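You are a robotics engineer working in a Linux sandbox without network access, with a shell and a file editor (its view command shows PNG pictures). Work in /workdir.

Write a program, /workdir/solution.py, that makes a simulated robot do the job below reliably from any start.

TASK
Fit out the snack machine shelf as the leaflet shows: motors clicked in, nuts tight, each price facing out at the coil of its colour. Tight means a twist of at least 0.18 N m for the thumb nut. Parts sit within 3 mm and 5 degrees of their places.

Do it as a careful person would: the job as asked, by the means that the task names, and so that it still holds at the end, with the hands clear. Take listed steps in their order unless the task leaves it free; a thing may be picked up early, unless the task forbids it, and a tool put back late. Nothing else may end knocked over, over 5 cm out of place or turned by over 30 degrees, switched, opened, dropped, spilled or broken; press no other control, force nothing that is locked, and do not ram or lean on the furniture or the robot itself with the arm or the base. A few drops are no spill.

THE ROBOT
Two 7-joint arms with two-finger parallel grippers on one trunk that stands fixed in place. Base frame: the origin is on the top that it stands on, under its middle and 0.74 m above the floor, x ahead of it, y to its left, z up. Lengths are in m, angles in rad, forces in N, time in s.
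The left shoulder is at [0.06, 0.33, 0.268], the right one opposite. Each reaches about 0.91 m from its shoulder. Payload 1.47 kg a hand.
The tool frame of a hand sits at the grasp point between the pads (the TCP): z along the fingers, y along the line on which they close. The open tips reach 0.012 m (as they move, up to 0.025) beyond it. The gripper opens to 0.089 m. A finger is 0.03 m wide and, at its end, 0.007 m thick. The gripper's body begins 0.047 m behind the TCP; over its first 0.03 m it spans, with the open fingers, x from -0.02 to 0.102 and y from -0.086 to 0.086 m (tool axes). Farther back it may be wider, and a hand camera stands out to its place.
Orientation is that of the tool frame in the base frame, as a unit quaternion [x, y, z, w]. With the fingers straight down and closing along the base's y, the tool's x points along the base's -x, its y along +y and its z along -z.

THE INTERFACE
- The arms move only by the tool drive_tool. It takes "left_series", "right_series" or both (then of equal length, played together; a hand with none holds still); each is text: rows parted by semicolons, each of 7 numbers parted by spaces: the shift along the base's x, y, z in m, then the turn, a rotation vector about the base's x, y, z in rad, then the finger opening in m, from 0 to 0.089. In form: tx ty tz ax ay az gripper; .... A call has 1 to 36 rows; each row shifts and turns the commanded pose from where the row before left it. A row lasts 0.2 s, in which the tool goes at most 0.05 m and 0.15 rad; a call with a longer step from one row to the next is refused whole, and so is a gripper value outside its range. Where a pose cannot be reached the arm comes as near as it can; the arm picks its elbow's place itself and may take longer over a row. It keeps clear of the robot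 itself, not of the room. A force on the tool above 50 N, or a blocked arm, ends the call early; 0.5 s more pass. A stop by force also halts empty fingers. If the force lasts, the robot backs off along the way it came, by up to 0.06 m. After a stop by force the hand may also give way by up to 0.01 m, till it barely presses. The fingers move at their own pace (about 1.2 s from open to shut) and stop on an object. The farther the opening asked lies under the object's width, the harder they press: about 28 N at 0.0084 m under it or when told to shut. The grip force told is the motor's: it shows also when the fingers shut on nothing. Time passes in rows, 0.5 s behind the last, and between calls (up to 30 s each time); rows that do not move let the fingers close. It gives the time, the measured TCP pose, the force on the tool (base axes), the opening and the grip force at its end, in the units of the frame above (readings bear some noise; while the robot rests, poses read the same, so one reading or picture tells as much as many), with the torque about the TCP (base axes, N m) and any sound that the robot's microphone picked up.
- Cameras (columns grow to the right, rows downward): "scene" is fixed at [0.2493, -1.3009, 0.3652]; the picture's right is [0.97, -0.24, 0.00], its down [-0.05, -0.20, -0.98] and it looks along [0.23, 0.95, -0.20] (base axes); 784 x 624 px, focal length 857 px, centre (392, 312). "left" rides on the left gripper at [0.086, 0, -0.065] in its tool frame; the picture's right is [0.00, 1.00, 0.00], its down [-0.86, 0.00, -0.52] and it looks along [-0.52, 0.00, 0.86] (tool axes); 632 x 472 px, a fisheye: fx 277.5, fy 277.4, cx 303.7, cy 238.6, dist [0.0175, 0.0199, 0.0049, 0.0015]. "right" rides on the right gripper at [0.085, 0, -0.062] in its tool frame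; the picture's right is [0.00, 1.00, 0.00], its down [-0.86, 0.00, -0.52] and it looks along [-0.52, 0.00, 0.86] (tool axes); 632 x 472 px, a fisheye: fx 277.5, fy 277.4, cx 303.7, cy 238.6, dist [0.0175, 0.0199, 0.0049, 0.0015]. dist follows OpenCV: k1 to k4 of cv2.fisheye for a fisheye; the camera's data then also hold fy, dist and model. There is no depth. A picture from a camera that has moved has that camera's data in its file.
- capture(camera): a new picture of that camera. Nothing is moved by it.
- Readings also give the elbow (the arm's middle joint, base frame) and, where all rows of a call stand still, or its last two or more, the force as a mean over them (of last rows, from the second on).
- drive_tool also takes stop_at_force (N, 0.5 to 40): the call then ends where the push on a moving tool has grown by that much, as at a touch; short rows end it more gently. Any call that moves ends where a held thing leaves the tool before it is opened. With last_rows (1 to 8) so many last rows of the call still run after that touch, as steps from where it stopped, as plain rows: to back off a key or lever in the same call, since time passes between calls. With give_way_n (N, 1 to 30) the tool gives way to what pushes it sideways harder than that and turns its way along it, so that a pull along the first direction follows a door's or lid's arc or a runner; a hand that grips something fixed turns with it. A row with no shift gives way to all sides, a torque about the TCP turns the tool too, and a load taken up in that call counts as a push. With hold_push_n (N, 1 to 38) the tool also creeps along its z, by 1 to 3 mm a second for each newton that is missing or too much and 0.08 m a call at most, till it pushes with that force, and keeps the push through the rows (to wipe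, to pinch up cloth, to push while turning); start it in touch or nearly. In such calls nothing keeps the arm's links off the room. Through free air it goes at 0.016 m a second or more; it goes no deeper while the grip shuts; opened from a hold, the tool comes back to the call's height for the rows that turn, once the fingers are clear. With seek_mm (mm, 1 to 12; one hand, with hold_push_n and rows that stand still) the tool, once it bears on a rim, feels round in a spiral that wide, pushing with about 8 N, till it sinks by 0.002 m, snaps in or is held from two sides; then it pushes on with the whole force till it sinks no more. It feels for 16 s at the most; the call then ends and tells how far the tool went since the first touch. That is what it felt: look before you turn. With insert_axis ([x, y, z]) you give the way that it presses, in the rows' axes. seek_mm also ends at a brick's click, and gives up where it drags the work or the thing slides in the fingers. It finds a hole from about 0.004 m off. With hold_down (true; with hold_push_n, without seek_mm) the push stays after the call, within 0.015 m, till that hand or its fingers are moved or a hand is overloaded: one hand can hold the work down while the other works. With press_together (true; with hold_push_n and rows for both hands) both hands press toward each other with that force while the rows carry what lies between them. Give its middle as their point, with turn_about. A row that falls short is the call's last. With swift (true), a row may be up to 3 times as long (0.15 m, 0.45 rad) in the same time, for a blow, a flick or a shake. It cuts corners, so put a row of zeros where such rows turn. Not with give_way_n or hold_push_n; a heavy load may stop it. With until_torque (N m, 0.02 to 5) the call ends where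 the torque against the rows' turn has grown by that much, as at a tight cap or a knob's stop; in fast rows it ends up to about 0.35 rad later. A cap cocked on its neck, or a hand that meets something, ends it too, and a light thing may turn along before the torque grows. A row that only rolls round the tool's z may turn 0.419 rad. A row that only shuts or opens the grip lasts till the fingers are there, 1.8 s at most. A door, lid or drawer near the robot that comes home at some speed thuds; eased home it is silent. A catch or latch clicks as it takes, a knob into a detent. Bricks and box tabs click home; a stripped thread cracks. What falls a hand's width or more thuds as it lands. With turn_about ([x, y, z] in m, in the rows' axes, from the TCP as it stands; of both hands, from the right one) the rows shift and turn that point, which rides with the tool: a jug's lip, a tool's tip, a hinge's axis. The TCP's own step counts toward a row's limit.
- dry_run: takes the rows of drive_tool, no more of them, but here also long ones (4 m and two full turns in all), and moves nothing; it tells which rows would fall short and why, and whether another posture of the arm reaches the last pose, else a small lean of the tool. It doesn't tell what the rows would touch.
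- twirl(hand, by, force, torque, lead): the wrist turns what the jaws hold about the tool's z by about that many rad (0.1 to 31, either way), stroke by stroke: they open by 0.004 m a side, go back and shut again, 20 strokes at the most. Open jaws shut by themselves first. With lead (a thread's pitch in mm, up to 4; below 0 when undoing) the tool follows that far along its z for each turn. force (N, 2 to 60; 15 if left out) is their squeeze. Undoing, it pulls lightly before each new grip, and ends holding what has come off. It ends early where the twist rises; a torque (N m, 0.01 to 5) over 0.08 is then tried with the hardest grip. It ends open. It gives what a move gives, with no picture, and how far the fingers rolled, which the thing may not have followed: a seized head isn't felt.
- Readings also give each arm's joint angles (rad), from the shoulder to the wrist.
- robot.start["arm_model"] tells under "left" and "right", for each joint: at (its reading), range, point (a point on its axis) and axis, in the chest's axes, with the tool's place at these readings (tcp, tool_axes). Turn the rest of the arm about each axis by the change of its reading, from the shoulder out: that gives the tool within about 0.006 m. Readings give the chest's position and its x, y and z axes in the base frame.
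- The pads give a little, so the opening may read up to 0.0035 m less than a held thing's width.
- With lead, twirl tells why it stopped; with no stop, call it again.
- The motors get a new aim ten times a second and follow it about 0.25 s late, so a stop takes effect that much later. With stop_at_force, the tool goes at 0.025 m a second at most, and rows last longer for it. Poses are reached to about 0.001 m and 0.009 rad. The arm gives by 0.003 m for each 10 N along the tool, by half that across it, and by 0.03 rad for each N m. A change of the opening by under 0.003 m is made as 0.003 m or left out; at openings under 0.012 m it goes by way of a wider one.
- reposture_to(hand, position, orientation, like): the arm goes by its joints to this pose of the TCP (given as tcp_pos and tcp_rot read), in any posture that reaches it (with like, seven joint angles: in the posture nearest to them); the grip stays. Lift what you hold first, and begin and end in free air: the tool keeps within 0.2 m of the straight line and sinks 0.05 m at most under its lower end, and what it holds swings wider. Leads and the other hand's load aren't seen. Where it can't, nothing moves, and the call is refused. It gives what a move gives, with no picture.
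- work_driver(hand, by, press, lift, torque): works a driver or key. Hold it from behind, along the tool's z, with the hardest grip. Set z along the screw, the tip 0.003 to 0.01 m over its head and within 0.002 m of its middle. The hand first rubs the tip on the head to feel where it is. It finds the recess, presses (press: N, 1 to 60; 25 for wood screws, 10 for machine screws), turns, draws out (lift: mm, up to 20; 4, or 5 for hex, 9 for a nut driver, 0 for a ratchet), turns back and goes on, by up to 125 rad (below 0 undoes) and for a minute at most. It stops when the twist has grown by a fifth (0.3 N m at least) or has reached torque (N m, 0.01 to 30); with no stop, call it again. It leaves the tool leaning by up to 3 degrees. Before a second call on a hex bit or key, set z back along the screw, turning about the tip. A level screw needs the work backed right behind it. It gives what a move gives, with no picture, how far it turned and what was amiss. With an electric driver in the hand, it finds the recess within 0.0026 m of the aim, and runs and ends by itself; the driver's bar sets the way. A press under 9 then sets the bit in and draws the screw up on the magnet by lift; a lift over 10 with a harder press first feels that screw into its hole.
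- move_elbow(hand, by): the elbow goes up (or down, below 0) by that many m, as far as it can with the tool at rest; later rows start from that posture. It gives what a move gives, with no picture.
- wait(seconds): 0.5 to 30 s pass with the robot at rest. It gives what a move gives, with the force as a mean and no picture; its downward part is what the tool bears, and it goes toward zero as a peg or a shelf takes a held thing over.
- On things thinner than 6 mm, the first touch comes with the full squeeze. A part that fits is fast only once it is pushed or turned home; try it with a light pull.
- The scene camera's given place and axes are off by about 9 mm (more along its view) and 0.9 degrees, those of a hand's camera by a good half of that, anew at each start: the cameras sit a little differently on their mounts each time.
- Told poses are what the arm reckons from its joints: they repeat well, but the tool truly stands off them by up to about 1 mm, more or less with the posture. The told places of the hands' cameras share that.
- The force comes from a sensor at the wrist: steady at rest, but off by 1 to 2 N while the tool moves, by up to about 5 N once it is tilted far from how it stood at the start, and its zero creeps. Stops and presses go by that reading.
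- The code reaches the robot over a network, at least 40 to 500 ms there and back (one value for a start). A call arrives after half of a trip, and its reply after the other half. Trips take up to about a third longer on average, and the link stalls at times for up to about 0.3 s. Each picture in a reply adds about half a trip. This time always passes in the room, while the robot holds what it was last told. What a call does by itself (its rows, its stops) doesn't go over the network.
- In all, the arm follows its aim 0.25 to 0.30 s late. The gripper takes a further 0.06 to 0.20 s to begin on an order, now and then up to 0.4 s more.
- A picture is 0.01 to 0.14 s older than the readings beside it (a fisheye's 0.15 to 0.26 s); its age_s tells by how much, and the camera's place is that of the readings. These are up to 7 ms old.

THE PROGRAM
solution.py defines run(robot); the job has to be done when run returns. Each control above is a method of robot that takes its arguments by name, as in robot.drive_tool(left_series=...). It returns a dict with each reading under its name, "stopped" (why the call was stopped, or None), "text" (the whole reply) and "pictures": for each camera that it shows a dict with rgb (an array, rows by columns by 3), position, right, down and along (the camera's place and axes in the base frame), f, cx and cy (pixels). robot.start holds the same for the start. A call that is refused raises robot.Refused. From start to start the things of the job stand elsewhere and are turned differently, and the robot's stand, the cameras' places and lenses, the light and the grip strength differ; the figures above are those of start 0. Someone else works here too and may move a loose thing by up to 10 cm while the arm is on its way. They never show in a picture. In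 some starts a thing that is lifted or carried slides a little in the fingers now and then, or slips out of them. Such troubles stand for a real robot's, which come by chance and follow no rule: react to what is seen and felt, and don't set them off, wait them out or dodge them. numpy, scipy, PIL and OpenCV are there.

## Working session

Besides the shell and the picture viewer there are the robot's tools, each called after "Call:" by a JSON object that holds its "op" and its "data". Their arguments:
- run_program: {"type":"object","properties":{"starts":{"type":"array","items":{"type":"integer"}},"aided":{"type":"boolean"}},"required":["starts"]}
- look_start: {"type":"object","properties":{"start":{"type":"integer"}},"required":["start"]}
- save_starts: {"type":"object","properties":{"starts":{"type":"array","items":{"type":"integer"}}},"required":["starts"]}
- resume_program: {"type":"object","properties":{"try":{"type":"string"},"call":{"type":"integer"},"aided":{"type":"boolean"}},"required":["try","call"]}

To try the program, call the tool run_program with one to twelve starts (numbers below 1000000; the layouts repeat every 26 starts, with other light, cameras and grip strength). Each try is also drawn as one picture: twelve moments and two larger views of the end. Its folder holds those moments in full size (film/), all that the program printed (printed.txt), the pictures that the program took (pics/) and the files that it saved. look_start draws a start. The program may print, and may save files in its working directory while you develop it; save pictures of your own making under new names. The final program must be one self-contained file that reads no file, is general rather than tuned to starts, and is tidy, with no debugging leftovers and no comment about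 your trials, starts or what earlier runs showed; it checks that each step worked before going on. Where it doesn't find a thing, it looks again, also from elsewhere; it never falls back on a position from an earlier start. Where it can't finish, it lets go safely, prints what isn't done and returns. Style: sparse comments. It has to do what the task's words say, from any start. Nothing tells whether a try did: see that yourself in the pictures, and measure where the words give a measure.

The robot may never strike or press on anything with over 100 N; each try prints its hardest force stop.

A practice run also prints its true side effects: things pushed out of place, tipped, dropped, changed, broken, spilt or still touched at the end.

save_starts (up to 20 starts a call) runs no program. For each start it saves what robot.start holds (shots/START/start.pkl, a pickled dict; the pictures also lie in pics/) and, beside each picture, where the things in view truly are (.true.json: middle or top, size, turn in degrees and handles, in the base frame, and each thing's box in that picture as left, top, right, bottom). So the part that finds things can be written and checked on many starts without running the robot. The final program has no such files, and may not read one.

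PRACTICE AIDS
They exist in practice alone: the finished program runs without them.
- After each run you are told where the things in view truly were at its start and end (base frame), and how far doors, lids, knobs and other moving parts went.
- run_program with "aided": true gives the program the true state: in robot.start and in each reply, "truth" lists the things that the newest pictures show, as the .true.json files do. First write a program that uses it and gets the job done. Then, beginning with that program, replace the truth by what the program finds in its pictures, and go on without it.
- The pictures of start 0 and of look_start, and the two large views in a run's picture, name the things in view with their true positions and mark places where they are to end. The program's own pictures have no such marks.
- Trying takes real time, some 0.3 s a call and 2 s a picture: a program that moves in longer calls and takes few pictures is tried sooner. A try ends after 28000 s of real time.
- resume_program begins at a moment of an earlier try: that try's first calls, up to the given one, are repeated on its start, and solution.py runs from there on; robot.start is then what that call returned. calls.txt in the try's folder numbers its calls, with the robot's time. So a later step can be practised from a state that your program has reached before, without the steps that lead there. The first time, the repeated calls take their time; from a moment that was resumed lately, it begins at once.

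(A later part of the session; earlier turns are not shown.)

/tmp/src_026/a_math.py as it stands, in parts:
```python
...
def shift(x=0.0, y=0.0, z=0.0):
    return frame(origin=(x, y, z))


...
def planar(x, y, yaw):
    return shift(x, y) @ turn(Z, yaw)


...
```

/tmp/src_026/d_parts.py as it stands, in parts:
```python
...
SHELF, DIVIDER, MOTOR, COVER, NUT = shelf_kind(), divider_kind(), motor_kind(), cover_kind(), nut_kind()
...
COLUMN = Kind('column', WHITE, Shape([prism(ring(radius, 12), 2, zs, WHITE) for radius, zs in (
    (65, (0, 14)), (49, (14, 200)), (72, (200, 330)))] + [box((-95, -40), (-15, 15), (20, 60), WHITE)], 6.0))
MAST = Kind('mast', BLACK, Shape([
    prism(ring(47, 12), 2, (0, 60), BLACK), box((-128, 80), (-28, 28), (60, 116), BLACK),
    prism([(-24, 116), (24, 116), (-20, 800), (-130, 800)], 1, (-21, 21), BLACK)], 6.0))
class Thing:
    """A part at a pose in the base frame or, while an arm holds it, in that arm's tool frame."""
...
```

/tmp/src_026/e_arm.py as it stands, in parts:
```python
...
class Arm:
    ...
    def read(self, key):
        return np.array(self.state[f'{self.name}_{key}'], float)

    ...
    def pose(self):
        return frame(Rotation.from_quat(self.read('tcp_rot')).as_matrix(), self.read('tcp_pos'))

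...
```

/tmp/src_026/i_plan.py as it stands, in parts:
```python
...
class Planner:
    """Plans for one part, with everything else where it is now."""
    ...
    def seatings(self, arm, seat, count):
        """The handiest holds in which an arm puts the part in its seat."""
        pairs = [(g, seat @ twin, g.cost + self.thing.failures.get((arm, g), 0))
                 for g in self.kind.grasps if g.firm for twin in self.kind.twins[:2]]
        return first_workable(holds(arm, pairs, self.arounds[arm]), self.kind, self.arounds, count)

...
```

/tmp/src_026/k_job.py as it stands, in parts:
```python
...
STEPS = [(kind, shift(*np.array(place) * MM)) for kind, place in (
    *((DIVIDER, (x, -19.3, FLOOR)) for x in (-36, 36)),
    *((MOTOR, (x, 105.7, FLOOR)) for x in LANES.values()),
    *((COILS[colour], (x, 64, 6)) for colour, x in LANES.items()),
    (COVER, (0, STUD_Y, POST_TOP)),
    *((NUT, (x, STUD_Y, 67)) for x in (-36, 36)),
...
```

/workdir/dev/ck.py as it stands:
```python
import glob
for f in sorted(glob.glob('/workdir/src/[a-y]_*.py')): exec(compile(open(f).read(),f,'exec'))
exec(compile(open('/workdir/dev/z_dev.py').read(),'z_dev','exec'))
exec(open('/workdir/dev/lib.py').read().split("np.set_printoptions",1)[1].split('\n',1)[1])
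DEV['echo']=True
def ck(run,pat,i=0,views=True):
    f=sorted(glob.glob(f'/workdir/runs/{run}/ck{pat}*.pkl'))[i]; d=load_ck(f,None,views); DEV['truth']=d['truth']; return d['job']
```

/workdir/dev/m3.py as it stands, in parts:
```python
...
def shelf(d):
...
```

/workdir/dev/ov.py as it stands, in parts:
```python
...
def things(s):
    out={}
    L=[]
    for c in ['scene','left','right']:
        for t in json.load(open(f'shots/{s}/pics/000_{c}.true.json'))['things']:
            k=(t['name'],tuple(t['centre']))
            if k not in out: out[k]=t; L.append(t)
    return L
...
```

```bash
cd /workdir; ls shots | tr '\n' ' '; ls shots/0 shots/0/pics; python3 - <<'EOF'
import json,glob
for s in range(26):
    seen={}
    for f in glob.glob(f'/workdir/shots/{s}/pics/*.true.json'):
        d=json.load(open(f))
        items=d if isinstance(d,list) else d.get('things',d)
        for t in items:
            if 'shelf' in t.get('name',''): seen=t
    print(s,{k:v for k,v in seen.items() if k in('middle','turn','turn_deg','top')} or seen)
EOF
cat src/h_cell.py
```

```text
0 1 10 11 12 13 14 15 16 17 18 19 2 20 21 22 23 24 25 3 4 5 6 7 8 9 shots/0:
pics
start.pkl

shots/0/pics:
000_left.json
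000_left.png
000_left.true.json
000_right.json
000_right.png
000_right.true.json
000_scene.json
000_scene.png
000_scene.true.json
0 {'name': 'snack machine shelf', 'centre': [0.407, -0.161, 0.039], 'size': [0.222, 0.252, 0.077], 'yaw': -46.0, 'tilt': 0, 'foot_top_z': [0.0, 0.077], 'box': [97, -8, 326, 227]}
1 {'name': 'snack machine shelf', 'centre': [0.367, -0.107, 0.039], 'size': [0.222, 0.252, 0.077], 'yaw': -92.0, 'tilt': 0, 'foot_top_z': [0.0, 0.077], 'box': [81, -33, 315, 195]}
2 {'name': 'snack machine shelf', 'centre': [0.388, -0.215, 0.039], 'size': [0.222, 0.252, 0.077], 'yaw': -96.0, 'tilt': 0, 'foot_top_z': [0.0, 0.077], 'box': [79, 47, 264, 247]}
3 {'name': 'snack machine shelf', 'centre': [0.425, -0.127, 0.039], 'size': [0.222, 0.252, 0.077], 'yaw': -42.0, 'tilt': 0, 'foot_top_z': [0.0, 0.077], 'box': [105, -2, 339, 235]}
4 {'name': 'snack machine shelf', 'centre': [0.368, -0.127, 0.039], 'size': [0.222, 0.252, 0.077], 'yaw': -45.0, 'tilt': 0, 'foot_top_z': [0.0, 0.077], 'box': [63, -3, 303, 266]}
5 {'name': 'snack machine shelf', 'centre': [0.419, -0.147, 0.039], 'size': [0.222, 0.252, 0.077], 'yaw': -41.0, 'tilt': 0, 'foot_top_z': [0.0, 0.077], 'box': [56, -30, 303, 249]}
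6 {'name': 'snack machine shelf', 'centre': [0.431, -0.143, 0.039], 'size': [0.222, 0.252, 0.077], 'yaw': 139.0, 'tilt': 0, 'foot_top_z': [0.0, 0.077], 'box': [86, -14, 353, 263]}
7 {'name': 'snack machine shelf', 'centre': [0.327, -0.095, 0.039], 'size': [0.222, 0.252, 0.077], 'yaw': -45.0, 'tilt': 0, 'foot_top_z': [0.0, 0.077], 'box': [72, -96, 394, 201]}
8 {'name': 'snack machine shelf', 'centre': [0.392, -0.304, 0.039], 'size': [0.222, 0.252, 0.077], 'yaw': -94.0, 'tilt': 0, 'foot_top_z': [0.0, 0.077], 'box': [-26, -27, 210, 226]}
9 {'name': 'snack machine shelf', 'centre': [0.406, -0.304, 0.039], 'size': [0.222, 0.252, 0.077], 'yaw': -90.0, 'tilt': 0, 'foot_top_z': [0.0, 0.077], 'box': [28, 69, 221, 261]}
10 {'name': 'snack machine shelf', 'centre': [0.369, -0.293, 0.039], 'size': [0.222, 0.252, 0.077], 'yaw': 87.0, 'tilt': 0, 'foot_top_z': [0.0, 0.077], 'box': [11, 22, 228, 246]}
11 {'name': 'snack machine shelf', 'centre': [0.437, -0.142, 0.039], 'size': [0.222, 0.252, 0.077], 'yaw': -46.0, 'tilt': 0, 'foot_top_z': [0.0, 0.077], 'box': [65, -36, 291, 210]}
12 {'name': 'snack machine shelf', 'centre': [0.316, -0.108, 0.039], 'size': [0.222, 0.252, 0.077], 'yaw': -46.0, 'tilt': 0, 'foot_top_z': [0.0, 0.077], 'box': [79, -38, 323, 218]}
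13 {'name': 'snack machine shelf', 'centre': [0.323, -0.088, 0.039], 'size': [0.222, 0.252, 0.077], 'yaw': -44.0, 'tilt': 0, 'foot_top_z': [0.0, 0.077], 'box': [77, -36, 333, 233]}
14 {'name': 'snack machine shelf', 'centre': [0.403, -0.163, 0.039], 'size': [0.222, 0.252, 0.077], 'yaw': -45.0, 'tilt': 0, 'foot_top_z': [0.0, 0.077], 'box': [69, -35, 322, 234]}
15 {'name': 'snack machine shelf', 'centre': [0.412, -0.288, 0.039], 'size': [0.222, 0.252, 0.077], 'yaw': -89.0, 'tilt': 0, 'foot_top_z': [0.0, 0.077], 'box': [49, 70, 231, 248]}
16 {'name': 'snack machine shelf', 'centre': [0.43, -0.138, 0.039], 'size': [0.222, 0.252, 0.077], 'yaw': -43.0, 'tilt': 0, 'foot_top_z': [0.0, 0.077], 'box': [94, 55, 297, 276]}
17 {'name': 'snack machine shelf', 'centre': [0.383, -0.186, 0.039], 'size': [0.222, 0.252, 0.077], 'yaw': 141.0, 'tilt': 0, 'foot_top_z': [0.0, 0.077], 'box': [35, -81, 346, 248]}
18 {'name': 'snack machine shelf', 'centre': [0.332, -0.092, 0.039], 'size': [0.222, 0.252, 0.077], 'yaw': -45.0, 'tilt': 0, 'foot_top_z': [0.0, 0.077], 'box': [95, -21, 341, 228]}
19 {'name': 'snack machine shelf', 'centre': [0.403, -0.163, 0.039], 'size': [0.222, 0.252, 0.077], 'yaw': -45.0, 'tilt': 0, 'foot_top_z': [0.0, 0.077], 'box': [38, -54, 303, 250]}
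20 {'name': 'snack machine shelf', 'centre': [0.37, -0.1, 0.039], 'size': [0.222, 0.252, 0.077], 'yaw': -90.0, 'tilt': 0, 'foot_top_z': [0.0, 0.077], 'box': [89, -40, 367, 200]}
21 {'name': 'snack machine shelf', 'centre': [0.419, -0.134, 0.039], 'size': [0.222, 0.252, 0.077], 'yaw': -42.0, 'tilt': 0, 'foot_top_z': [0.0, 0.077], 'box': [103, -13, 355, 239]}
22 {'name': 'snack machine shelf', 'centre': [0.409, -0.159, 0.039], 'size': [0.222, 0.252, 0.077], 'yaw': -48.0, 'tilt': 0, 'foot_top_z': [0.0, 0.077], 'box': [77, -28, 339, 242]}
23 {'name': 'snack machine shelf', 'centre': [0.393, -0.106, 0.039], 'size': [0.222, 0.252, 0.077], 'yaw': -42.0, 'tilt': 0, 'foot_top_z': [0.0, 0.077], 'box': [87, -54, 385, 236]}
24 {'name': 'snack machine shelf', 'centre': [0.339, -0.294, 0.039], 'size': [0.222, 0.252, 0.077], 'yaw': -88.0, 'tilt': 0, 'foot_top_z': [0.0, 0.077], 'box': [17, 7, 232, 221]}
25 {'name': 'snack machine shelf', 'centre': [0.4, -0.15, 0.039], 'size': [0.222, 0.252, 0.077], 'yaw': -46.0, 'tilt': 0, 'foot_top_z': [0.0, 0.077], 'box': [52, -62, 365, 268]}


# ---------------------------------------------------------------- keeping track of the table

SURVEY = (('right', 0.36, -0.56, -38, 0.2, 0.089), ('left', 0.42, -0.02, -45, 0.5, 0.089),
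          ('left', 0.16, -0.05, -75, 0.1, 0.089), ('left', 0.39, 0.12, -30, 0.1, 0.03), ('left', 0.3, 0.19, -40, -0.15, 0.089),
          ('right', 0.55, -0.52, -15, 0.5, 0.06), ('right', 0.53, -0.24, 10, 0.5, 0.03), ('right', 0.37, -0.12, 35, 0.2, 0.089))
SURVEY_HEIGHT, OVER_LEAFLET, OVER_PARTS = 0.32, 0.27, 0.075
TOUCH_UP = np.array([0.002, 0.002, 1e-5, 1e-4, 1e-4, 0.03])
STEADY = np.array([0.0003, 0.0005, 0.0003, 0.002, 0.002, 0.002])
SLIDING = np.array([0.004, 0.0006, 0.004, 0.005, 0.12, 0.005])
ASKEW = np.array([0.003, 0.003, 0.002, 0.03, 0.03, 0.03])


def plausible(thing):
    return (thing is not None and thing.edge_share > 0.42 and thing.extent > 40
            and (thing.kind.colour == GREY or thing.colour_share > 0.05))


def certain(thing):
    return plausible(thing) and thing.edge_share > 0.5 and thing.lead > max(30, 0.04 * thing.merit)


def clearly_better(new, old):
    return new if new.merit > old.merit + 0.02 * abs(old.merit) + 5 else old


def misfit(kind, pose, seated):
    """How far a part is shifted and turned from its seat."""
    points = [(0, 0, 0), kind.shape.middle]
    angle = min(norm(untwist(inv(seated @ twin) @ pose)[3:]) for twin in kind.twins)
    return norm(carry(pose, points) - carry(seated, points)).max(), tilt(pose, seated) if kind is NUT else angle


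def tilt(A, B):
    return np.arccos(np.clip(A[2, :3] @ B[2, :3], -1, 1))


def walls_round(sides):
    """The walls stand close behind the table and a little way off its ends."""
    facing = sides[:, :2] @ min(sides[sides[:, 0] > 0.5], key=lambda side: side[2])[:2]
    return (sides + np.where(facing > 0.7, 0.025, 0.12)[:, None] * Z)[facing > -0.7]


class Table:
    """The arms, what they have seen, and where things are taken to be."""

    def __init__(self, robot):
        self.robot, self.state = robot, dict(robot.start)
        self.arms = {name: Arm(robot, self.state, name) for name in ('left', 'right')}
        self.things = [Thing(MAST, np.eye(4))] + [arm.column for arm in self.arms.values()]
        self.parts, self.stands, self.views, self.shelf, self.stocked = [], [], [], None, False
        self.sides = self.walls = np.zeros((0, 3))
        self.floor = OVER_LEAFLET

    def other(self, arm):
        return next(a for a in self.arms.values() if a is not arm)

    def known(self, but=None):
        return [t for t in self.things if not t.lost and t is not but]

    def around(self, arm, but=None, idle_arm=True, hold=None):
        """The other arm counts as it stands, or in a planned hold, or not at all."""
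        other = self.other(arm)
        clouds = [t.cloud for t in self.known(but) if t.arm is not arm and t is not arm.column]
        q = hold.q if hold else other.joints if idle_arm else None
        if q is not None:
            clouds += [other.cloud(q), (hold or other).hand.cloud]
        floor = max(self.floor, OVER_PARTS * any(t.lost for t in self.parts))
        return Surroundings(np.vstack(clouds), arm.column.cloud, floor, self.walls, other.posts(q))

    def go(self, arm, goal, jaw=None):
        q, cost = arm.postures([goal])
        if cost[0] == np.inf:
            raise Snag('out of reach')
        arm.travel(self.around(arm), goal, q[0], jaw)

    def make_way(self, arm, postures):
        """Folds the other arm away from where this one is about to go."""
        other, stops = self.other(arm), np.array([arm.joints, *postures])
        joints = np.vstack([np.linspace(a, b, 7) for a, b in zip(stops, stops[1:])])
        sweep = np.vstack([arm.cloud(q) for q in joints])
        tree, wrists = cKDTree(np.vstack([sweep, sweep + 0.08 * Z])), cKDTree(arm.links(joints)[:, -3:].reshape(-1, 3))

        def crowding(q):
            berth = wrists.query(other.posts(q)[11:])[0].min()
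            return np.exp(-tree.query(other.cloud(q))[0] / 0.025).sum() + np.exp((BERTH[1] - berth) / 0.02)

        now = crowding(other.joints)
        if now < 0.3 or other.load:
            return
        around, parks = self.around(other), []
        for T, q, strain in self.parks(other):
            cost = crowding(q) + 0.05 * (strain + np.abs(q - other.joints).sum())
            if cost < now - 0.1 and around.hand_gap(T, 0.089) > 0.02:
                parks.append((cost, T, q))
        for _, T, q in sorted(parks, key=lambda park: park[0])[:25]:
            if other.way(around, T, q):
                return other.travel(around, T, q)

    def edge_away(self, arm):
        """Moves a hand aside that is too hemmed in to open and rise."""
        around = self.around(arm)
        around.floor = 0.0
        steps = [rise * Z for rise in RISES[:5]] + [
            far * way for far in (0.015, 0.03, 0.05) for way in BALL if way[2] >= 0 or arm.aim[2, 3] > 0.2]
        step = next((step for step in steps if around.hand_gap(moved(arm.aim, step), 0.089) > 0.002 + 0.25 * norm(step[:2])), Z)
        if step[:2].any():
            arm.feel([moved(arm.aim, step)], 8)

    def parks(self, arm):
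        """Poses high up near the arm's own shoulder but not between the arms, with their joint angles and strain."""
        poses = [hanging((*(arm.chain.shoulder[:2] + radius * ring(1, 1, phase=angle / 2 / np.pi)[0]), height), angle + side)
                 for radius, height in ((0.26, 0.33), (0.2, 0.42), (0.32, 0.44), (0.42, 0.36))
                 for angle in np.radians(range(-30, 165, 15)) * np.sign(arm.chain.shoulder[1]) for side in (-1.3, 0, 1.3)]
        room = Surroundings(np.zeros((1, 3)), np.zeros((1, 3)), 0.0, self.walls, None)
        return [(T, q, strain) for T, q, strain in zip(poses, *arm.postures(poses))
                if strain < np.inf and room.links_gap(arm.links(q))[0] > 0.008]

    def snap(self, arm):
        arm.call('wait', seconds=0.5)
        picture = self.robot.capture(camera=arm.name)['pictures'][arm.name]
        arm.camera = arm.camera or Camera(picture)
        view = View(arm.camera, picture, arm, self.other(arm).hand)
        floor = ground(view)
        develop(view, (view.scenery(self.known())[0] == 9) & within(self.sides, floor) & (norm(floor - (0.35, -0.2)) < 0.6))
        self.views = self.views[-17:] + [view]
        return view

    def look(self, point, distance=0.2, facing=np.zeros(3), arm=None, jaw=0.089, square=0.0):
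        """Takes a picture of a point from a new side: if it can, from the one that facing points to or from behind."""
        seen = [unit(point - v.pose[:3, 3]) * min(1, 1.4 * distance / norm(point - v.pose[:3, 3]))
                for v in self.views if arm in (None, v.arm)]
        busy = [a for a in self.arms.values() if a.load]
        screens = [(t.kind.shape, inv(t.pose)) for t in self.known() + [a.hand for a in busy] if t.arm is None]
        poses, merits = [], []
        for yaw, lean in itertools.product(np.arange(16) * np.pi / 8, (0.3, -0.05, -0.35, -0.65)[:3 + (norm(facing[:2]) > 0.8)]):
            T = hanging((0, 0, 0), yaw, lean)
            eye = T @ MOUNT @ turn(X, 0.15)
            ray = eye[:3, 2]
            if abs(ray @ facing) < square:
                continue
            poses.append(moved(T, point - ray * distance - eye[:3, 3]))
            hidden = any(shape.hides(carry(back, point - ray * distance), carry(back, [point - 0.06 * ray]))[0] for shape, back in screens)
            merits.append(max(-8 * ray @ facing, 6 * ray @ facing) - 10 * hidden
                          - sum(5 * (d @ d) * np.exp(-norm(unit(d) - ray) ** 2 / 0.3) for d in seen))
        options, arounds = [], {}
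        for a in [arm] if arm else [a for a in self.arms.values() if not a.load]:
            arounds[a] = self.around(a, idle_arm=bool(busy))
            joints, costs = a.postures(poses, arounds[a])
            costs += 0.15 * np.abs(joints - a.joints).max(1) + 2 * norm(a.aim[:3, 3] - point) - merits
            usable = (costs < np.inf) & (arounds[a].berth(a.links(joints)) > BERTH[1])
            options += [(costs[i], a, poses[i], joints[i]) for i in np.flatnonzero(usable)]
        options = [option for option in options if arounds[option[1]].hand_gap(option[2], 0.089) > (0.025 if busy else 0.015)]
        for _, a, T, q in sorted(options, key=lambda option: option[0])[:8]:
            if a.way(arounds[a], T, q, jaw):
                self.make_way(a, [q])
                if a.way(self.around(a), T, q, jaw):
                    a.travel(self.around(a), T, q, jaw)
                    return self.snap(a)
        if distance > 0.45:
            raise Snag('no place to look from')
        return self.look(point, distance + 0.05, facing, arm, jaw, square)

    def blind_spot(self, near):
        """The place on the table that has been seen worst, favouring those near a point."""
        grid = np.dstack(np.meshgrid(*(np.arange(a, b, 0.03) for a, b in zip(*WORK_AREA)), 0.03))
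        reach = np.min([norm(grid[..., :2] - arm.chain.shoulder[:2]) for arm in self.arms.values()], axis=0)
        need = within(self.sides, grid, 0.03) * (reach < 0.85) / (1 if near is None else 1 + (norm(grid - near) / 0.07) ** 3)
        for view in self.views:
            P = carry(inv(view.pose), grid)
            cells = view.camera.cells(view.camera.project(P))
            shown = 0.3 * ~view.camera.rim[cells] + 0.7 * (norm(P) < view.scenery(self.known())[0][cells])
            need = need * np.exp(-2 * shown * np.minimum(0.3 / norm(P), 1) ** 3)
        return grid.reshape(-1, 3)[cv2.GaussianBlur(need, (0, 0), 1.5).argmax()]

    def search(self, thing, near, ghosts):
        kind = thing.kind
        search = Search(self.views, self.known() + ghosts, self.sides, wary=self.stocked and kind is DIVIDER)
        perched = [shift(0, 0, PERCH[kind] * MM)] if kind in PERCH else []
        if not self.stocked:
            return search.lying(kind, perched + kind.rests[len(perched):])
        found = search.lying(kind, perched + kind.rests, near, self.shelf)
        if thing.haunts:
            haunting = search.best(kind, thing.haunts * 10, 2 * TOUCH_UP, LYING)
            found = haunting if not found or haunting.merit > found.merit - 0.1 * abs(found.merit) else found
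        tumbled = search.tumbled(kind, near, found)
        return tumbled if tumbled and (not found or tumbled.merit > found.merit + 0.15 * abs(found.merit) + 15) else found

    def locate(self, thing, near=None, looks=11):
        """Finds a lost thing, looking again from other sides until it is sure of it. Ghosts are what misled it."""
        kind, doubted, ghosts = thing.kind, [], []
        for attempt in range(looks + 1):
            found = self.search(thing, near if attempt < 7 else None, ghosts) if self.views else None
            if found and not plausible(found) and sum(norm(place - found.middle) < 0.025 for place in doubted) > 1:
                ghosts.append(found)
                found = self.search(thing, near, ghosts)
            if certain(found) and self.views[1:] or plausible(found) and attempt >= 3 or kind is LEAFLET and found and found.merit > 2000:
                thing.pose, thing.lost, thing.tilted = found.pose, False, found.tilted
                return
            if attempt == looks:
                raise Snag(f'cannot find the {kind.name}')
            doubted += [found.middle] if found else []
            if plausible(found) or found and found.edge_share > 0.3 and attempt % 2:
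                self.look(found.middle, 0.15 + 0.5 * kind.shape.radius, found.pose[:3, np.ptp(kind.bounds, axis=1).argmin()])
            else:
                self.look(self.blind_spot(near), 0.22)

    def follow_stands(self):
        """Touches up the poses of the rack and the holder, which a falling part may have pushed."""
        for stand in self.stands:
            views = [view for view in self.views[-4:] if norm(stand.middle - view.pose[:3, 3]) < 0.33]
            if views:
                search = Search(views, self.known(stand), self.sides)
                starts = [t.pose @ turn(Z, half) @ shift(*-place) for t in self.parts if t.kind in PERCH and t.seat is None
                          and tilt(t.pose, stand.pose) < 0.1 and (t.kind is DIVIDER) == (stand.kind is RACK)
                          for place in SLOTS[stand.kind] for half in (0, np.pi)]
                starts = [planar(*T[:2, 3], heading(T)) for T in [stand.pose] * 20 + starts]
                found = search.near(stand.kind, starts, np.array([0.008, 0.008, 0, 0, 0, 0.08]), LYING)
                if found.edge_share > 0.35:
                    stand.pose = clearly_better(found, search.judge(stand.kind, stand.pose, TOUCH_UP / 3)).pose

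    def lose(self, thing, *views):
        thing.lost, thing.seat, thing.checked, self.views = True, None, False, list(views)

    def refit(self, thing, view):
        """Touches up the pose of a thing at rest from one view; tells whether it is still about there."""
        spread = TOUCH_UP + thing.tilted * np.array([0, 0, 0.001, 0.02, 0.02, 0])
        search = Search([view], self.known(thing), self.sides)
        found = search.near(thing.kind, [thing.pose], spread, spread / 5)
        if thing.kind in (COVER, *TAGS.values()):
            found = search.slide(found, found.pose[:3, 0], (-7.5, 7.5), spread / 5)
        if plausible(found):
            thing.pose = found.pose
        return plausible(found)

    def audit(self, view, but=None):
        """Marks the loose parts as lost that are not where this view should show them."""
        for thing in self.parts:
            if thing is not but and thing.seat is None and thing.arm is None and not thing.lost \
                    and norm(thing.middle - view.pose[:3, 3]) < 0.3:
                found = Search([view], self.known(thing), self.sides).judge(thing.kind, thing.pose, TOUCH_UP / 3)
                if found.extent > 150 and found.edge_share < 0.25:
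                    self.lose(thing, view)

    def gauge_load(self, view, side=None):
        """Measures how the held part sits in the fingers. Its own hand's camera sees a thin part edge on."""
        arm, thing = view.arm, view.arm.load
        kind, down = thing.kind, -arm.pose[2, :3]
        search = Search([view, side] if side else [view], self.known(thing), self.sides, arm)
        kept = search.judge(kind, thing.pose, STEADY)
        if side or kind not in (DIVIDER, NUT):
            kept = clearly_better(search.slide(kept, down, (-1.5, 12), STEADY), kept)
        if side or kind not in (*THIN, NUT):
            spread = SLIDING + (kind in COILS.values()) * np.array([0, 0, 0, 0.04, 0, 0.03])
            starts = [kept.pose] * 3 + [moved(thing.pose, sag * down) for sag in np.linspace(0, 0.009, 10)]
            found = search.near(kind, starts, spread, np.maximum(spread / 6, STEADY))
            kept = clearly_better(search.slide(found, X, (-4.5, 4.5), np.maximum(spread / 6, STEADY)), kept)
        thing.pose = kept.pose

    def side_view(self, arm):
        """What the other arm sees of this one's load, if it can get there."""
        thing, self.views = arm.load, []
        try:
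            view = self.look(carry(thing.placed, thing.kind.shape.middle), 0.18 + 0.3 * thing.kind.shape.radius,
                             arm.pose[:3, 1], square=0.42)
        except Snag as snag:
            print(f'No side view: {snag}')
            view = None
        else:
            self.line_up(view)
        self.make_way(arm, [arm.joints])
        return view

    def line_up(self, view):
        fit([sight(self.shelf, view, self.known())], {}, (4, 3, 2, 1.5), [view])

    def gauge_shelf(self, view):
        """Touches up the pose of the shelf, and with it those of the parts in it."""
        for slack in (0, 0.005, 0.03):
            if slack:
                others = [t for t in self.known(self.shelf) if t.seat is None]
                self.shelf.pose = Search([view], others, self.sides).near(
                    SHELF, [self.shelf.pose] * 60, np.array([slack, slack, 0, 0, 0, 5 * slack]), TOUCH_UP).pose
                self.seat_parts()
            sighting = sight(self.shelf, view, self.known())
            fit([sighting], {self.shelf: TOUCH_UP / 3}, (4, 3, 2, 1.5), [view])
            self.seat_parts()
            borne, length = sighting.support()
            if borne > 0.33 * length:
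                return
        self.lose(self.shelf, view)
        raise Snag('the shelf has moved')

    def follow_shelf(self):
        seated = [t for t in self.parts if t.seat is not None]
        for attempt in range(4):
            self.look(self.shelf.pose[:3, 3], 0.28)
            found = Search(self.views, [t for t in self.known() if t not in seated], self.sides).near(
                SHELF, [self.shelf.pose] * 200, np.array([0.05, 0.05, 0, 0, 0, 0.2]), LYING)
            if attempt and found.edge_share > 0.3:
                self.shelf.pose, self.shelf.lost = found.pose, False
                return self.gauge_shelf(self.views[-1])
        raise Snag('cannot find the shelf')

    def seat_parts(self):
        for thing in self.parts:
            if thing.seat is not None:
                thing.pose = self.shelf.pose @ thing.seat

    def inspect(self, thing):
        """Measures where a fitted part is, from the present views."""
        kind, search = thing.kind, Search(self.views, self.known(thing), self.sides)
        if kind not in THIN:
            return search.near(kind, [thing.pose] * 5, ASKEW, ASKEW / 4)
        found = search.best(kind, [thing.pose] * 5, ASKEW, ASKEW / 4)
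        return search.slide(found, found.pose[:3, int(kind is DIVIDER)], (-6, 6), ASKEW / 4)

    def verify(self, thing, view=None):
        """Checks from up to three sides that a fitted part sits in its seat; if not, it counts as loose again."""
        kind, self.views = thing.kind, [view] if view and thing.kind not in THIN else []
        facing = {DIVIDER: X, **dict.fromkeys(TAGS.values(), -Y)}.get(kind, np.zeros(3))
        for count in (1, 2, 3):
            if len(self.views) < count:
                self.look(thing.middle, 0.16 + 0.4 * kind.shape.radius, thing.pose[:3, :3] @ facing)
            (self.gauge_shelf if count == 1 else self.line_up)(self.views[-1])
            found = self.inspect(thing)
            off, angle = misfit(kind, found.pose, thing.pose)
            if plausible(found) and off < 0.0022 + 0.0003 * min(thing.refits, 2) and (angle < 0.06 or kind is NUT):
                thing.checked = True
                return
        thing.refits += 1
        if plausible(found):
            thing.seat, thing.pose, thing.tilted = None, found.pose, True
        else:
            self.lose(thing, *self.views)
        raise Snag('it is not in its seat')

    def add(self, kind, pose=None):
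        thing = Thing(kind, np.eye(4) if pose is None else pose)
        if pose is None:
            self.locate(thing)
        self.things.append(thing)
        return thing

    def calibrate(self, reaches, views=()):
        """Fits the shelf and the cameras' mounts together; tells how much of the shelf's edges then shows."""
        sightings = [sight(self.shelf, view, self.known()) for view in self.views]
        fit(sightings + [finger_sighting(view) for view in self.views], {self.shelf: LYING}, reaches, views,
            [arm.camera for arm in self.arms.values()])
        borne, length = np.sum([s.support() for s in sightings], axis=0)
        return borne / (length + 1)

    def survey(self):
        for arm in self.arms.values():
            arm.glide(moved(arm.aim, (0, 0, max(SURVEY_HEIGHT - arm.aim[2, 3], 0))))
        for name, x, y, yaw, lean, jaw in SURVEY:
            self.go(self.arms[name], hanging((x, y, SURVEY_HEIGHT), np.radians(yaw), lean), jaw)
            self.snap(self.arms[name])

    def find_shelf(self):
        for attempt in range(4):
            for arm in self.arms.values():
                centre_on_fingers(arm.camera, [view for view in self.views if view.arm is arm])
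            self.sides = table_sides(self.views, np.array([arm.chain.shoulder[:2] for arm in self.arms.values()]))
            self.walls = walls_round(self.sides)
            self.shelf = Search(self.views, self.known(), self.sides).lying(SHELF, SHELF.rests)
            if self.shelf and self.calibrate((6, 5, 4, 3, 2)) > 0.42:
                break
            self.look(self.shelf.middle if self.shelf and attempt % 2 == 0 else self.blind_spot(None), 0.4)
        else:
            raise Snag('cannot find the shelf')
        self.things.append(self.shelf)
        self.add(LEAFLET)
        self.floor = OVER_PARTS
        for name, jaw in itertools.product(('right', 'left'), (0.089, 0.045, 0.014)):
            self.look(self.shelf.pose[:3, 3], 0.23, Z, self.arms[name], jaw)
        self.calibrate((4, 3, 2, 1.5, 1.5), self.views)
        for arm in self.arms.values():
            arm.camera.doubt = 0.0015

    def take_stock(self):
        self.parts = [self.add(kind) for kind in (*COILS.values(), MOTOR, MOTOR, MOTOR, *TAGS.values(), COVER, NUT, NUT)]
        tags = [t for t in self.parts if t.kind in TAGS.values()]
        holder = self.add(HOLDER, planar(*np.median([t.middle[:2] for t in tags], axis=0), heading(tags[0].pose)))
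        rack = self.add(FULL_RACK)
        rack.kind, self.stands = RACK, [rack, holder]
        self.parts += [self.add(DIVIDER, rack.pose @ shift(*place)) for place in SLOTS[RACK]]
        for view in self.views:
            view.layers.clear()
        self.stocked, self.floor = True, 0.0
```

```bash
cd /workdir; cat > dev/t28.py <<'EOF'
exec(open('/workdir/dev/ck.py').read())
job=ck('026_start76','0488_try',views=False); tb=job.table
fixed=[t for t in tb.things if t.kind in (MAST,COLUMN,SHELF)]
tb.walls=tb.walls[:0]
poses=[(x,y,yaw) for yaw in (-90,90) for x in (0.31,0.34,0.37) for y in (-0.33,-0.29,-0.24,-0.18,-0.1)]+[(x,y,yaw) for yaw in (-45,135) for x,y in ((0.3,-0.08),(0.32,-0.13),(0.36,-0.19),(0.44,-0.14))]
for x,y,yaw in poses:
    tb.shelf.pose=planar(x,y,np.radians(yaw)); tb.things=list(fixed); tb.parts=[]; out=[]
    for kind,seat in STEPS:
        th=Thing(kind,shift(3,0,0)); pl=Planner(tb,th)
        best=sorted([h for arm in tb.arms.values() for h in pl.seatings(arm,tb.shelf.pose@seat,2)],key=lambda h:h.cost)
        out.append('%s%4.1f'%(best[0].arm.name[0],best[0].cost) if best else ' ----')
        th.pose=tb.shelf.pose@seat; th.seat=seat; tb.things.append(th); tb.parts.append(th)
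    print('%.2f %.2f %4d'%(x,y,yaw),' '.join(out),flush=True)
EOF
OMP_NUM_THREADS=1 python3 dev/t28.py
```

```text
0.31 -0.33  -90 r 1.2 r 1.2 r 1.4 r 1.4 r 1.4 r 0.6 r 0.7 r 2.4 r 1.8 r 0.4 r 0.4 r 4.8  ---- r 5.0
0.31 -0.29  -90 r 0.6 r 1.2 r 1.4 r 1.4 r 1.4 r 0.6 r 0.7 r 2.5 l 1.3 r 0.4 r 0.4 r 1.4  ----  ----
0.31 -0.24  -90 r 0.1 r 1.0 l 1.4 r 1.4 r 1.4 r 0.6 r 0.7 r 2.5 r 1.8 r 1.6 r 0.4 r 1.0 r 2.8  ----
0.31 -0.18  -90 r 0.2 r 0.2 l 1.4 r 1.4 r 1.4 r 0.6 r 0.7 r 2.4 r 1.8 r 1.6 r 1.6 r 0.4 r 1.3 r 4.7
0.31 -0.10  -90 r 0.2 r 0.2 l 1.4 l 1.4 r 1.4 r 0.6 r 0.7 r 2.4 r 1.8 l 0.3 r 1.6 r 0.3 r 0.4 r 1.4
0.34 -0.33  -90 r 0.1 r 0.2 r 1.4 r 1.4 r 1.4 r 0.6 r 0.7 r 2.4 r 1.8 r 0.3 r 0.3 r 2.2  ---- r 2.4
0.34 -0.29  -90 r 0.1 r 0.2 r 1.4 r 1.4 r 1.4 r 0.6 r 0.7 r 2.4 l 1.4 r 0.3 r 0.3 r 1.1 r 6.1 r 7.0
0.34 -0.24  -90 r 0.2 r 0.2 l 1.4 r 1.4 r 1.4 r 0.6 r 0.7 r 2.4 r 1.8 r 1.6 r 0.3 r 1.0 r 1.7  ----
0.34 -0.18  -90 r 0.2 r 0.2 l 1.4 l 1.4 r 1.4 r 0.6 r 0.7 r 2.4 r 1.8 r 1.6 r 1.6 r 0.3 r 1.3 r 2.2
0.34 -0.10  -90 r 0.1 r 0.2 l 1.4 l 1.4 l 1.4 l 0.6 r 0.7 r 2.4 l 1.8 l 0.2 r 1.6 r 0.3 r 0.4 r 1.4
0.37 -0.33  -90 r 0.2 r 0.2 r 1.4 r 1.4 r 1.4 r 0.6 r 0.7 r 2.4 r 1.8 r 0.3 r 0.3 r 1.2 r 4.7 r 1.4
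0.37 -0.29  -90 r 0.2 r 0.2 r 1.4 r 1.4 r 1.4 r 0.6 r 0.7 r 2.4 r 1.8 r 0.3 r 0.3 r 1.1 r 2.3 r 2.6
0.37 -0.24  -90 r 0.2 r 0.2 l 1.4 r 1.4 r 1.4 r 0.6 r 0.7 r 2.4 r 1.8 r 1.6 r 0.3 r 0.6 r 1.3 r 3.4
0.37 -0.18  -90 r 0.2 r 0.2 l 1.4 l 1.4 r 1.4 r 0.6 r 0.7 r 2.4 r 1.8 l 0.3 r 1.6 r 0.3 r 1.1 r 1.4
0.37 -0.10  -90 l 0.1 r 0.2 l 1.4 l 1.4 l 1.4 l 0.6 r 0.7 r 2.4 l 1.8 l 0.2 l 0.3 l 0.3 r 0.5 r 1.1
0.31 -0.33   90 r 0.1 r 0.2  ----  ---- r 9.0 r 0.6 r 1.2 r 2.4 r 1.7  ----  ---- r 0.3 r 0.4 r 0.7
0.31 -0.29   90 r 0.1 r 0.2  ----  ---- r 5.0 r 0.7 r 1.1 r 2.4 r 1.6  ----  ---- r 0.3 r 0.4 l 0.6
0.31 -0.24   90 r 0.2 r 0.2  ---- r 7.2 r 3.4 r 0.7 r 0.7 r 2.4 r 1.1  ---- l 6.9 r 0.3 l 0.4 l 0.6
0.31 -0.18   90 r 0.2 r 0.2 r 8.7 r 3.7 r 1.4 r 0.6 r 0.7 r 2.4 r 1.0 r 6.7 r 2.0 r 0.3 l 0.4 l 0.6
0.31 -0.10   90 r 0.2 l 0.1 r 3.7 r 1.4 r 1.4 r 0.6 r 0.7 r 2.4 r 1.8 r 1.8 l 0.6 l 0.2 l 0.4 l 0.6
0.34 -0.33   90 r 0.2 r 0.2 r 5.4 l16.2 r 5.4 r 0.6 r 0.7 r 2.4 r 1.0  ---- l11.3 r 0.3 r 0.4 r 0.7
0.34 -0.29   90 r 0.2 r 0.2 l18.1 r 8.6 r 3.9 r 0.6 r 0.7 r 2.4 r 1.0 l13.6 l 7.2 r 0.3 r 0.4 l 0.6
0.34 -0.24   90 r 0.2 r 0.2 r10.4 r 4.6 r 2.0 r 0.6 r 0.7 r 2.4 r 1.0 r 8.0 l 2.2 r 0.3 r 0.4 l 0.6
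0.34 -0.18   90 r 0.2 r 0.2 r 5.2 r 2.4 r 1.4 r 0.6 r 0.7 r 2.4 r 2.3 r 3.3 r 1.7 r 0.3 l 0.4 l 0.6
0.34 -0.10   90 r 0.2 l 0.1 r 2.1 r 1.4 r 1.4 r 0.6 r 0.7 l 2.4 r 1.8 r 1.7 l 0.4 l 0.2 l 0.4 l 0.6
0.37 -0.33   90 r 0.2 r 0.2 r 3.4 l 5.8 l 3.4 r 0.6 r 0.7 r 2.4 r 1.0 r 2.0 r 2.0 r 0.2 r 0.4 r 0.6
0.37 -0.29   90 r 0.2 r 0.2 r 5.0 l 4.3 r 2.2 r 0.6 r 0.7 r 2.4 r 1.0 r 2.3 r 2.6 r 0.2 r 0.4 r 0.6
0.37 -0.24   90 r 0.2 r 0.2 l 4.9 r 2.9 r 1.4 r 0.6 r 0.7 r 2.4 r 1.0 r 3.0 r 1.7 r 0.2 r 0.4 l 0.6
0.37 -0.18   90 r 0.2 l 0.1 r 3.2 r 1.5 r 1.4 r 0.6 r 0.7 r 2.4 r 1.8 r 1.9 r 1.7 r 0.2 l 0.4 l 0.6
0.37 -0.10   90 l 0.1 l 0.1 r 1.4 r 1.4 r 1.4 r 0.6 r 0.7 l 2.4 r 1.8 r 1.7 r 1.7 l 0.2 l 0.4 l 0.6
0.30 -0.08  -45 r 0.2 r 0.2 r 1.4 l 1.4 l 1.4 r 0.6 r 0.7 r 2.4 l 1.8 r 0.3 r 0.3 r 1.1 r 1.5 r 1.3
0.32 -0.13  -45 r 0.2 r 0.2 l 1.4 l 1.4 l 1.4 r 0.6 r 0.7 r 2.4 l 1.8 r 0.3 r 0.3 r 1.8 r 1.5 r 1.3
0.36 -0.19  -45 r 0.2 r 0.2 l 1.4 l 1.4 l 1.4 r 0.6 r 0.7 r 2.4 r 1.8 l 0.3 r 0.2 r 2.1 r 1.2 r 0.7
0.44 -0.14  -45 l 0.1 l 0.1 l 1.4 l 1.4 l 1.4 l 0.6 l 0.7 l 2.4 l 1.8 r 0.3 r 0.2 r 0.3 r 0.5 r 0.7
0.30 -0.08  135 r 0.2 r 0.2 r 1.5 r 1.8 r 1.5 r 0.6 r 0.7 r 2.4 r 1.9 r 0.4 r 0.4 l 0.2 r 0.4 r 0.6
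0.32 -0.13  135 r 0.2 r 0.2 r 1.6 r 2.8 r 3.0 r 0.6 r 0.7 r 2.4 r 1.0 r 0.4 r 1.2 l 0.2 l 0.4 r 0.6
0.36 -0.19  135 r 0.2 r 0.2 r 1.4 r 2.1 l 4.1 r 0.6 r 0.7 r 2.4 r 2.1 r 0.2 r 1.1 l 0.2 l 0.4 l 0.6
0.44 -0.14  135 l 0.1 l 0.1 r 1.4 r 1.4 r 1.4 l 0.6 r 0.7 r 2.4 r 1.8 r 0.4 r 0.3 l 0.2 l 0.4 l 0.6
```

```bash
cd /workdir; cat src/j_act.py
```

```text
# ---------------------------------------------------------------- handling a part

PUSH = {DIVIDER: 8, MOTOR: 5, COVER: 8, NUT: 3, **{kind: 4 for kind in COILS.values()}, **{kind: 12 for kind in TAGS.values()}}


class Errand:
    """One arm takes a part and puts it down again, on the table or in its seat."""

    def __init__(self, table, thing, put):
        self.table, self.thing, self.kind, self.arm, self.put, self.pick = table, thing, thing.kind, put.arm, put, put.pick
        self.anchored, self.returns = put is put.pick, 0
        self.patience = 1 if thing.kind in THIN else 3 if thing.kind is NUT else 2
        self.slack = {MOTOR: 0.004, NUT: 0.0015}.get(thing.kind, 0.0023)

    def blame(self, penalty):
        key = self.arm, self.pick.grasp
        self.thing.failures[key] = self.thing.failures.get(key, 0) + penalty

    def size_up(self):
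        """Goes to the part and checks that it and its neighbours are still where they were."""
        table, thing, arm, pick = self.table, self.thing, self.arm, self.pick
        self.blame(1.5)
        table.make_way(arm, [pick.q, self.put.q])
        arm.travel(table.around(arm), pick.poised, arm.nearby(pick.poised, pick.q), max(pick.gape, 0.05))
        self.blame(-1.5)
        view = table.snap(arm)
        if not table.refit(thing, view):
            table.lose(thing, view)
        table.audit(view, thing)
        if any(t.lost for t in table.parts) or apart(self.kind, thing.pose, pick.pose) > 0.006:
            raise Snag('something has moved')
        pick.pose = thing.pose

    def holding(self):
        width = self.pick.grasp.width
        return max(0.5 * width, width - 0.004) < self.arm.read('opening') < width + 0.003

    def grip(self):
        """Closes the fingers on the part; if they miss it, backs off. Tells whether they have it."""
        arm, pick = self.arm, self.pick
        arm.set_jaw(pick.gape)
        if arm.close_in(pick.tool, pick.tool[:3, 2], 0.02, 5) < 0.0025:
            arm.set_jaw(0.0)
            if self.holding():
                return True
        self.blame(2)
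        arm.set_jaw(max(pick.gape, min(arm.read('opening') + 0.006, 0.089)))
        arm.glide(pick.poised, 0.015)
        return False

    def take(self):
        table, thing, arm, pick = self.table, self.thing, self.arm, self.pick
        thing.haunts, arm.sounds = [thing.pose, self.put.pose], ''
        if not self.grip():
            table.lose(thing)
            raise Snag('the grasp missed')
        off = untwist(inv(arm.pose) @ pick.tool) * (1, 0, 1, 0, 1, 0)
        thing.pose, thing.arm, thing.tilted, arm.load = twist(off) @ inv(pick.grasp.pose), arm, False, thing
        if not self.anchored and arm.feel([moved(arm.aim, 0.012 * Z)], 14):
            self.blame(4)
            self.anchored = True
            raise Snag('it is stuck')

    def take_over(self, giver):
        """Takes the part out of the other hand."""
        table, thing, arm, pick = self.table, self.thing, self.arm, self.pick
        table.gauge_load(table.snap(giver.arm))
        giver.arm.glide(pick.pose @ inv(thing.pose), 0.015)
        giver.blame(1)
        self.blame(1)
        arm.travel(table.around(arm), pick.poised, arm.nearby(pick.poised, pick.q), pick.gape)
        if not (giver.holding() and self.grip()):
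            raise Snag('the handover missed')
        thing.pose, thing.arm, giver.arm.load, arm.load = inv(pick.grasp.pose), arm, None, thing
        thing.haunts, self.patience = thing.haunts[:1] + [self.put.pose], 0
        giver.withdraw()
        table.make_way(arm, [self.put.q])

    def bring(self):
        arm, put = self.arm, self.put
        self.blame(1)
        arm.travel(self.table.around(arm), put.hover, arm.nearby(put.hover, put.q))
        self.blame(-1)

    def let_go(self, pose):
        self.thing.pose, self.thing.arm, self.arm.load = pose, None, None
        self.withdraw()

    def withdraw(self):
        arm = self.arm
        arm.set_jaw(max(self.put.gape, min(arm.read('opening'), 0.089)))
        arm.follow(between(arm.aim, arm.aim @ shift(0, 0, -0.015), 0.005)
                   + between(arm.aim @ shift(0, 0, -0.015), arm.aim @ shift(0, 0, -self.put.back), 0.02))
        arm.set_jaw(max(self.put.gape, 0.05))

    def lower(self, seat, push, thorough):
        """Lowers the part into a seat or, with none, onto its rest. Gives the tool's goal and how far short it caught."""
        table, arm, put = self.table, self.arm, self.put
        side = table.side_view(arm) if thorough else None
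        view, target = table.snap(arm), put.pose
        if not self.holding():
            raise Snag('it has slipped out')
        table.gauge_load(view, side)
        if seat is not None:
            table.gauge_shelf(view)
            target = min((table.shelf.pose @ seat @ twin for twin in self.kind.twins), key=lambda T: norm(untwist(inv(T) @ put.pose)[3:]))
        goal = target @ inv(self.thing.pose) @ inv(twist(view.error))
        arm.glide(moved(goal, put.lift * Z), 0.015)
        short = arm.close_in(goal, -Z, min(self.kind.rise, put.lift - 0.012), push, 0.003)
        for _ in range(2):
            aside = (arm.pose - goal)[:3, 3] * (1, 1, 0)
            if short > self.slack and 0.0006 < norm(aside) < 0.003:
                beside = moved(arm.aim, 0.0007 * unit(aside))
                arm.feel([beside, moved(beside, -(short + 0.003) * Z)], push, 0.002)
                short = (arm.pose - goal)[2, 3]
        return goal, short

    def back_up(self, goal):
        self.arm.glide(moved(self.arm.aim, ((goal - self.arm.aim)[2, 3] + self.put.lift) * Z), 0.01)

    def set_down(self):
        for attempt in range(3):
            goal, short = self.lower(None, 3, attempt > 0)
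            if short < 0.003 or attempt == 2:
                break
            self.back_up(goal)
        self.thing.haunts.append(self.put.pose)
        if short >= 0.003 or self.put.topples:
            self.table.lose(self.thing)
        self.let_go(self.put.pose)

    def give_up(self):
        """Frees the hand: takes the part back to where it came from, unless it has fallen or has to stay."""
        table, thing, arm, pick = self.table, self.thing, self.arm, self.pick
        arm.call('wait', seconds=1.0)
        self.returns += 1
        if self.anchored or self.returns > 3:
            if not self.anchored:
                arm.feel([moved(arm.aim, -thing.cloud[:, 2].min() * Z)], 3)
            table.lose(thing)
            self.let_go(thing.placed)
        elif arm.read('opening') < max(0.5 * pick.grasp.width, pick.grasp.width - 0.006):
            thing.pose, thing.arm, arm.load = thing.placed, None, None
            table.lose(thing)
            arm.drive([moved(arm.aim, 0.01 * Z), moved(arm.aim, 0.03 * Z)], pick.gape)
        else:
            self.put, pick.home.lift = pick.home, self.kind.rise + 0.02
            self.bring()
            self.set_down()

    def fit(self, seat):
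        table, thing = self.table, self.thing
        if not self.anchored:
            self.bring()
            self.insert(moved(seat, 0.006 * Z) if self.kind is NUT else seat)
        elif self.kind is MOTOR and not self.click():
            self.blame(4)
            raise Snag('it does not click')
        if self.kind is NUT:
            self.tighten(table.shelf.pose @ seat)
        thing.seat, thing.checked = seat, self.kind is MOTOR or self.put is self.pick
        self.let_go(table.shelf.pose @ seat)
        if not thing.checked:
            table.verify(thing, None if self.kind in THIN else table.snap(self.arm))

    def insert(self, seat):
        arm, kind = self.arm, self.kind
        for attempt in range(5):
            goal, short = self.lower(seat, PUSH[kind], attempt >= self.patience)
            if short > self.slack and attempt >= {MOTOR: 0, NUT: 0, COVER: 1}.get(kind, 2):
                arm.drive([arm.aim] * 5, hold_push_n=10, seek_mm=2 if kind in COILS.values() else 4, insert_axis=[0, 0, -1])
                short = (arm.pose - goal)[2, 3]
                if self.slack < short < 0.5 * kind.rise:
                    arm.feel([moved(arm.aim, -(short + 0.002) * Z)], PUSH[kind], 0.002)
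                    short = (arm.pose - goal)[2, 3]
            if short <= self.slack and (kind is not MOTOR or self.click()):
                return
            self.back_up(goal)
        self.blame(4)
        raise Snag('it does not go in')

    def click(self):
        arm = self.arm
        for force in (20, 32, 40):
            if 'snap' not in arm.sounds:
                arm.feel([moved(arm.aim, -force * 0.0006 * Z)], force, 0.002)
                arm.drive(between(arm.aim, moved(arm.aim, max((arm.pose - arm.aim)[2, 3], 0) * Z), 0.004))
        self.anchored |= 'snap' in arm.sounds
        return 'snap' in arm.sounds

    def tighten(self, seated):
        """Turns the nut down a few strokes at a time, setting the hand back on the stud's axis in between."""
        arm, self.anchored = self.arm, True
        self.thing.haunts = [moved(seated, rise * Z) for rise in (0, 0.003, 0.006)]
        home = np.r_[arm.pose[:2, 3], seated[2, 3] + 0.008 + tip(self.pick.grasp.width)]
        for _ in range(8):
            stopped = arm.call('twirl', hand=arm.name, by=9, force=20, torque=0.25, lead=1.0) or ''
            arm.catch_up(True)
            if 'torque asked' in stopped:
                return
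            if arm.read('opening') < 0.028:
                break
            arm.jaw = min(float(arm.read('opening')), 0.039)
            arm.feel([hanging(home, heading(arm.pose))], 8, 0.002)
        raise Snag('the nut does not get tight')
```

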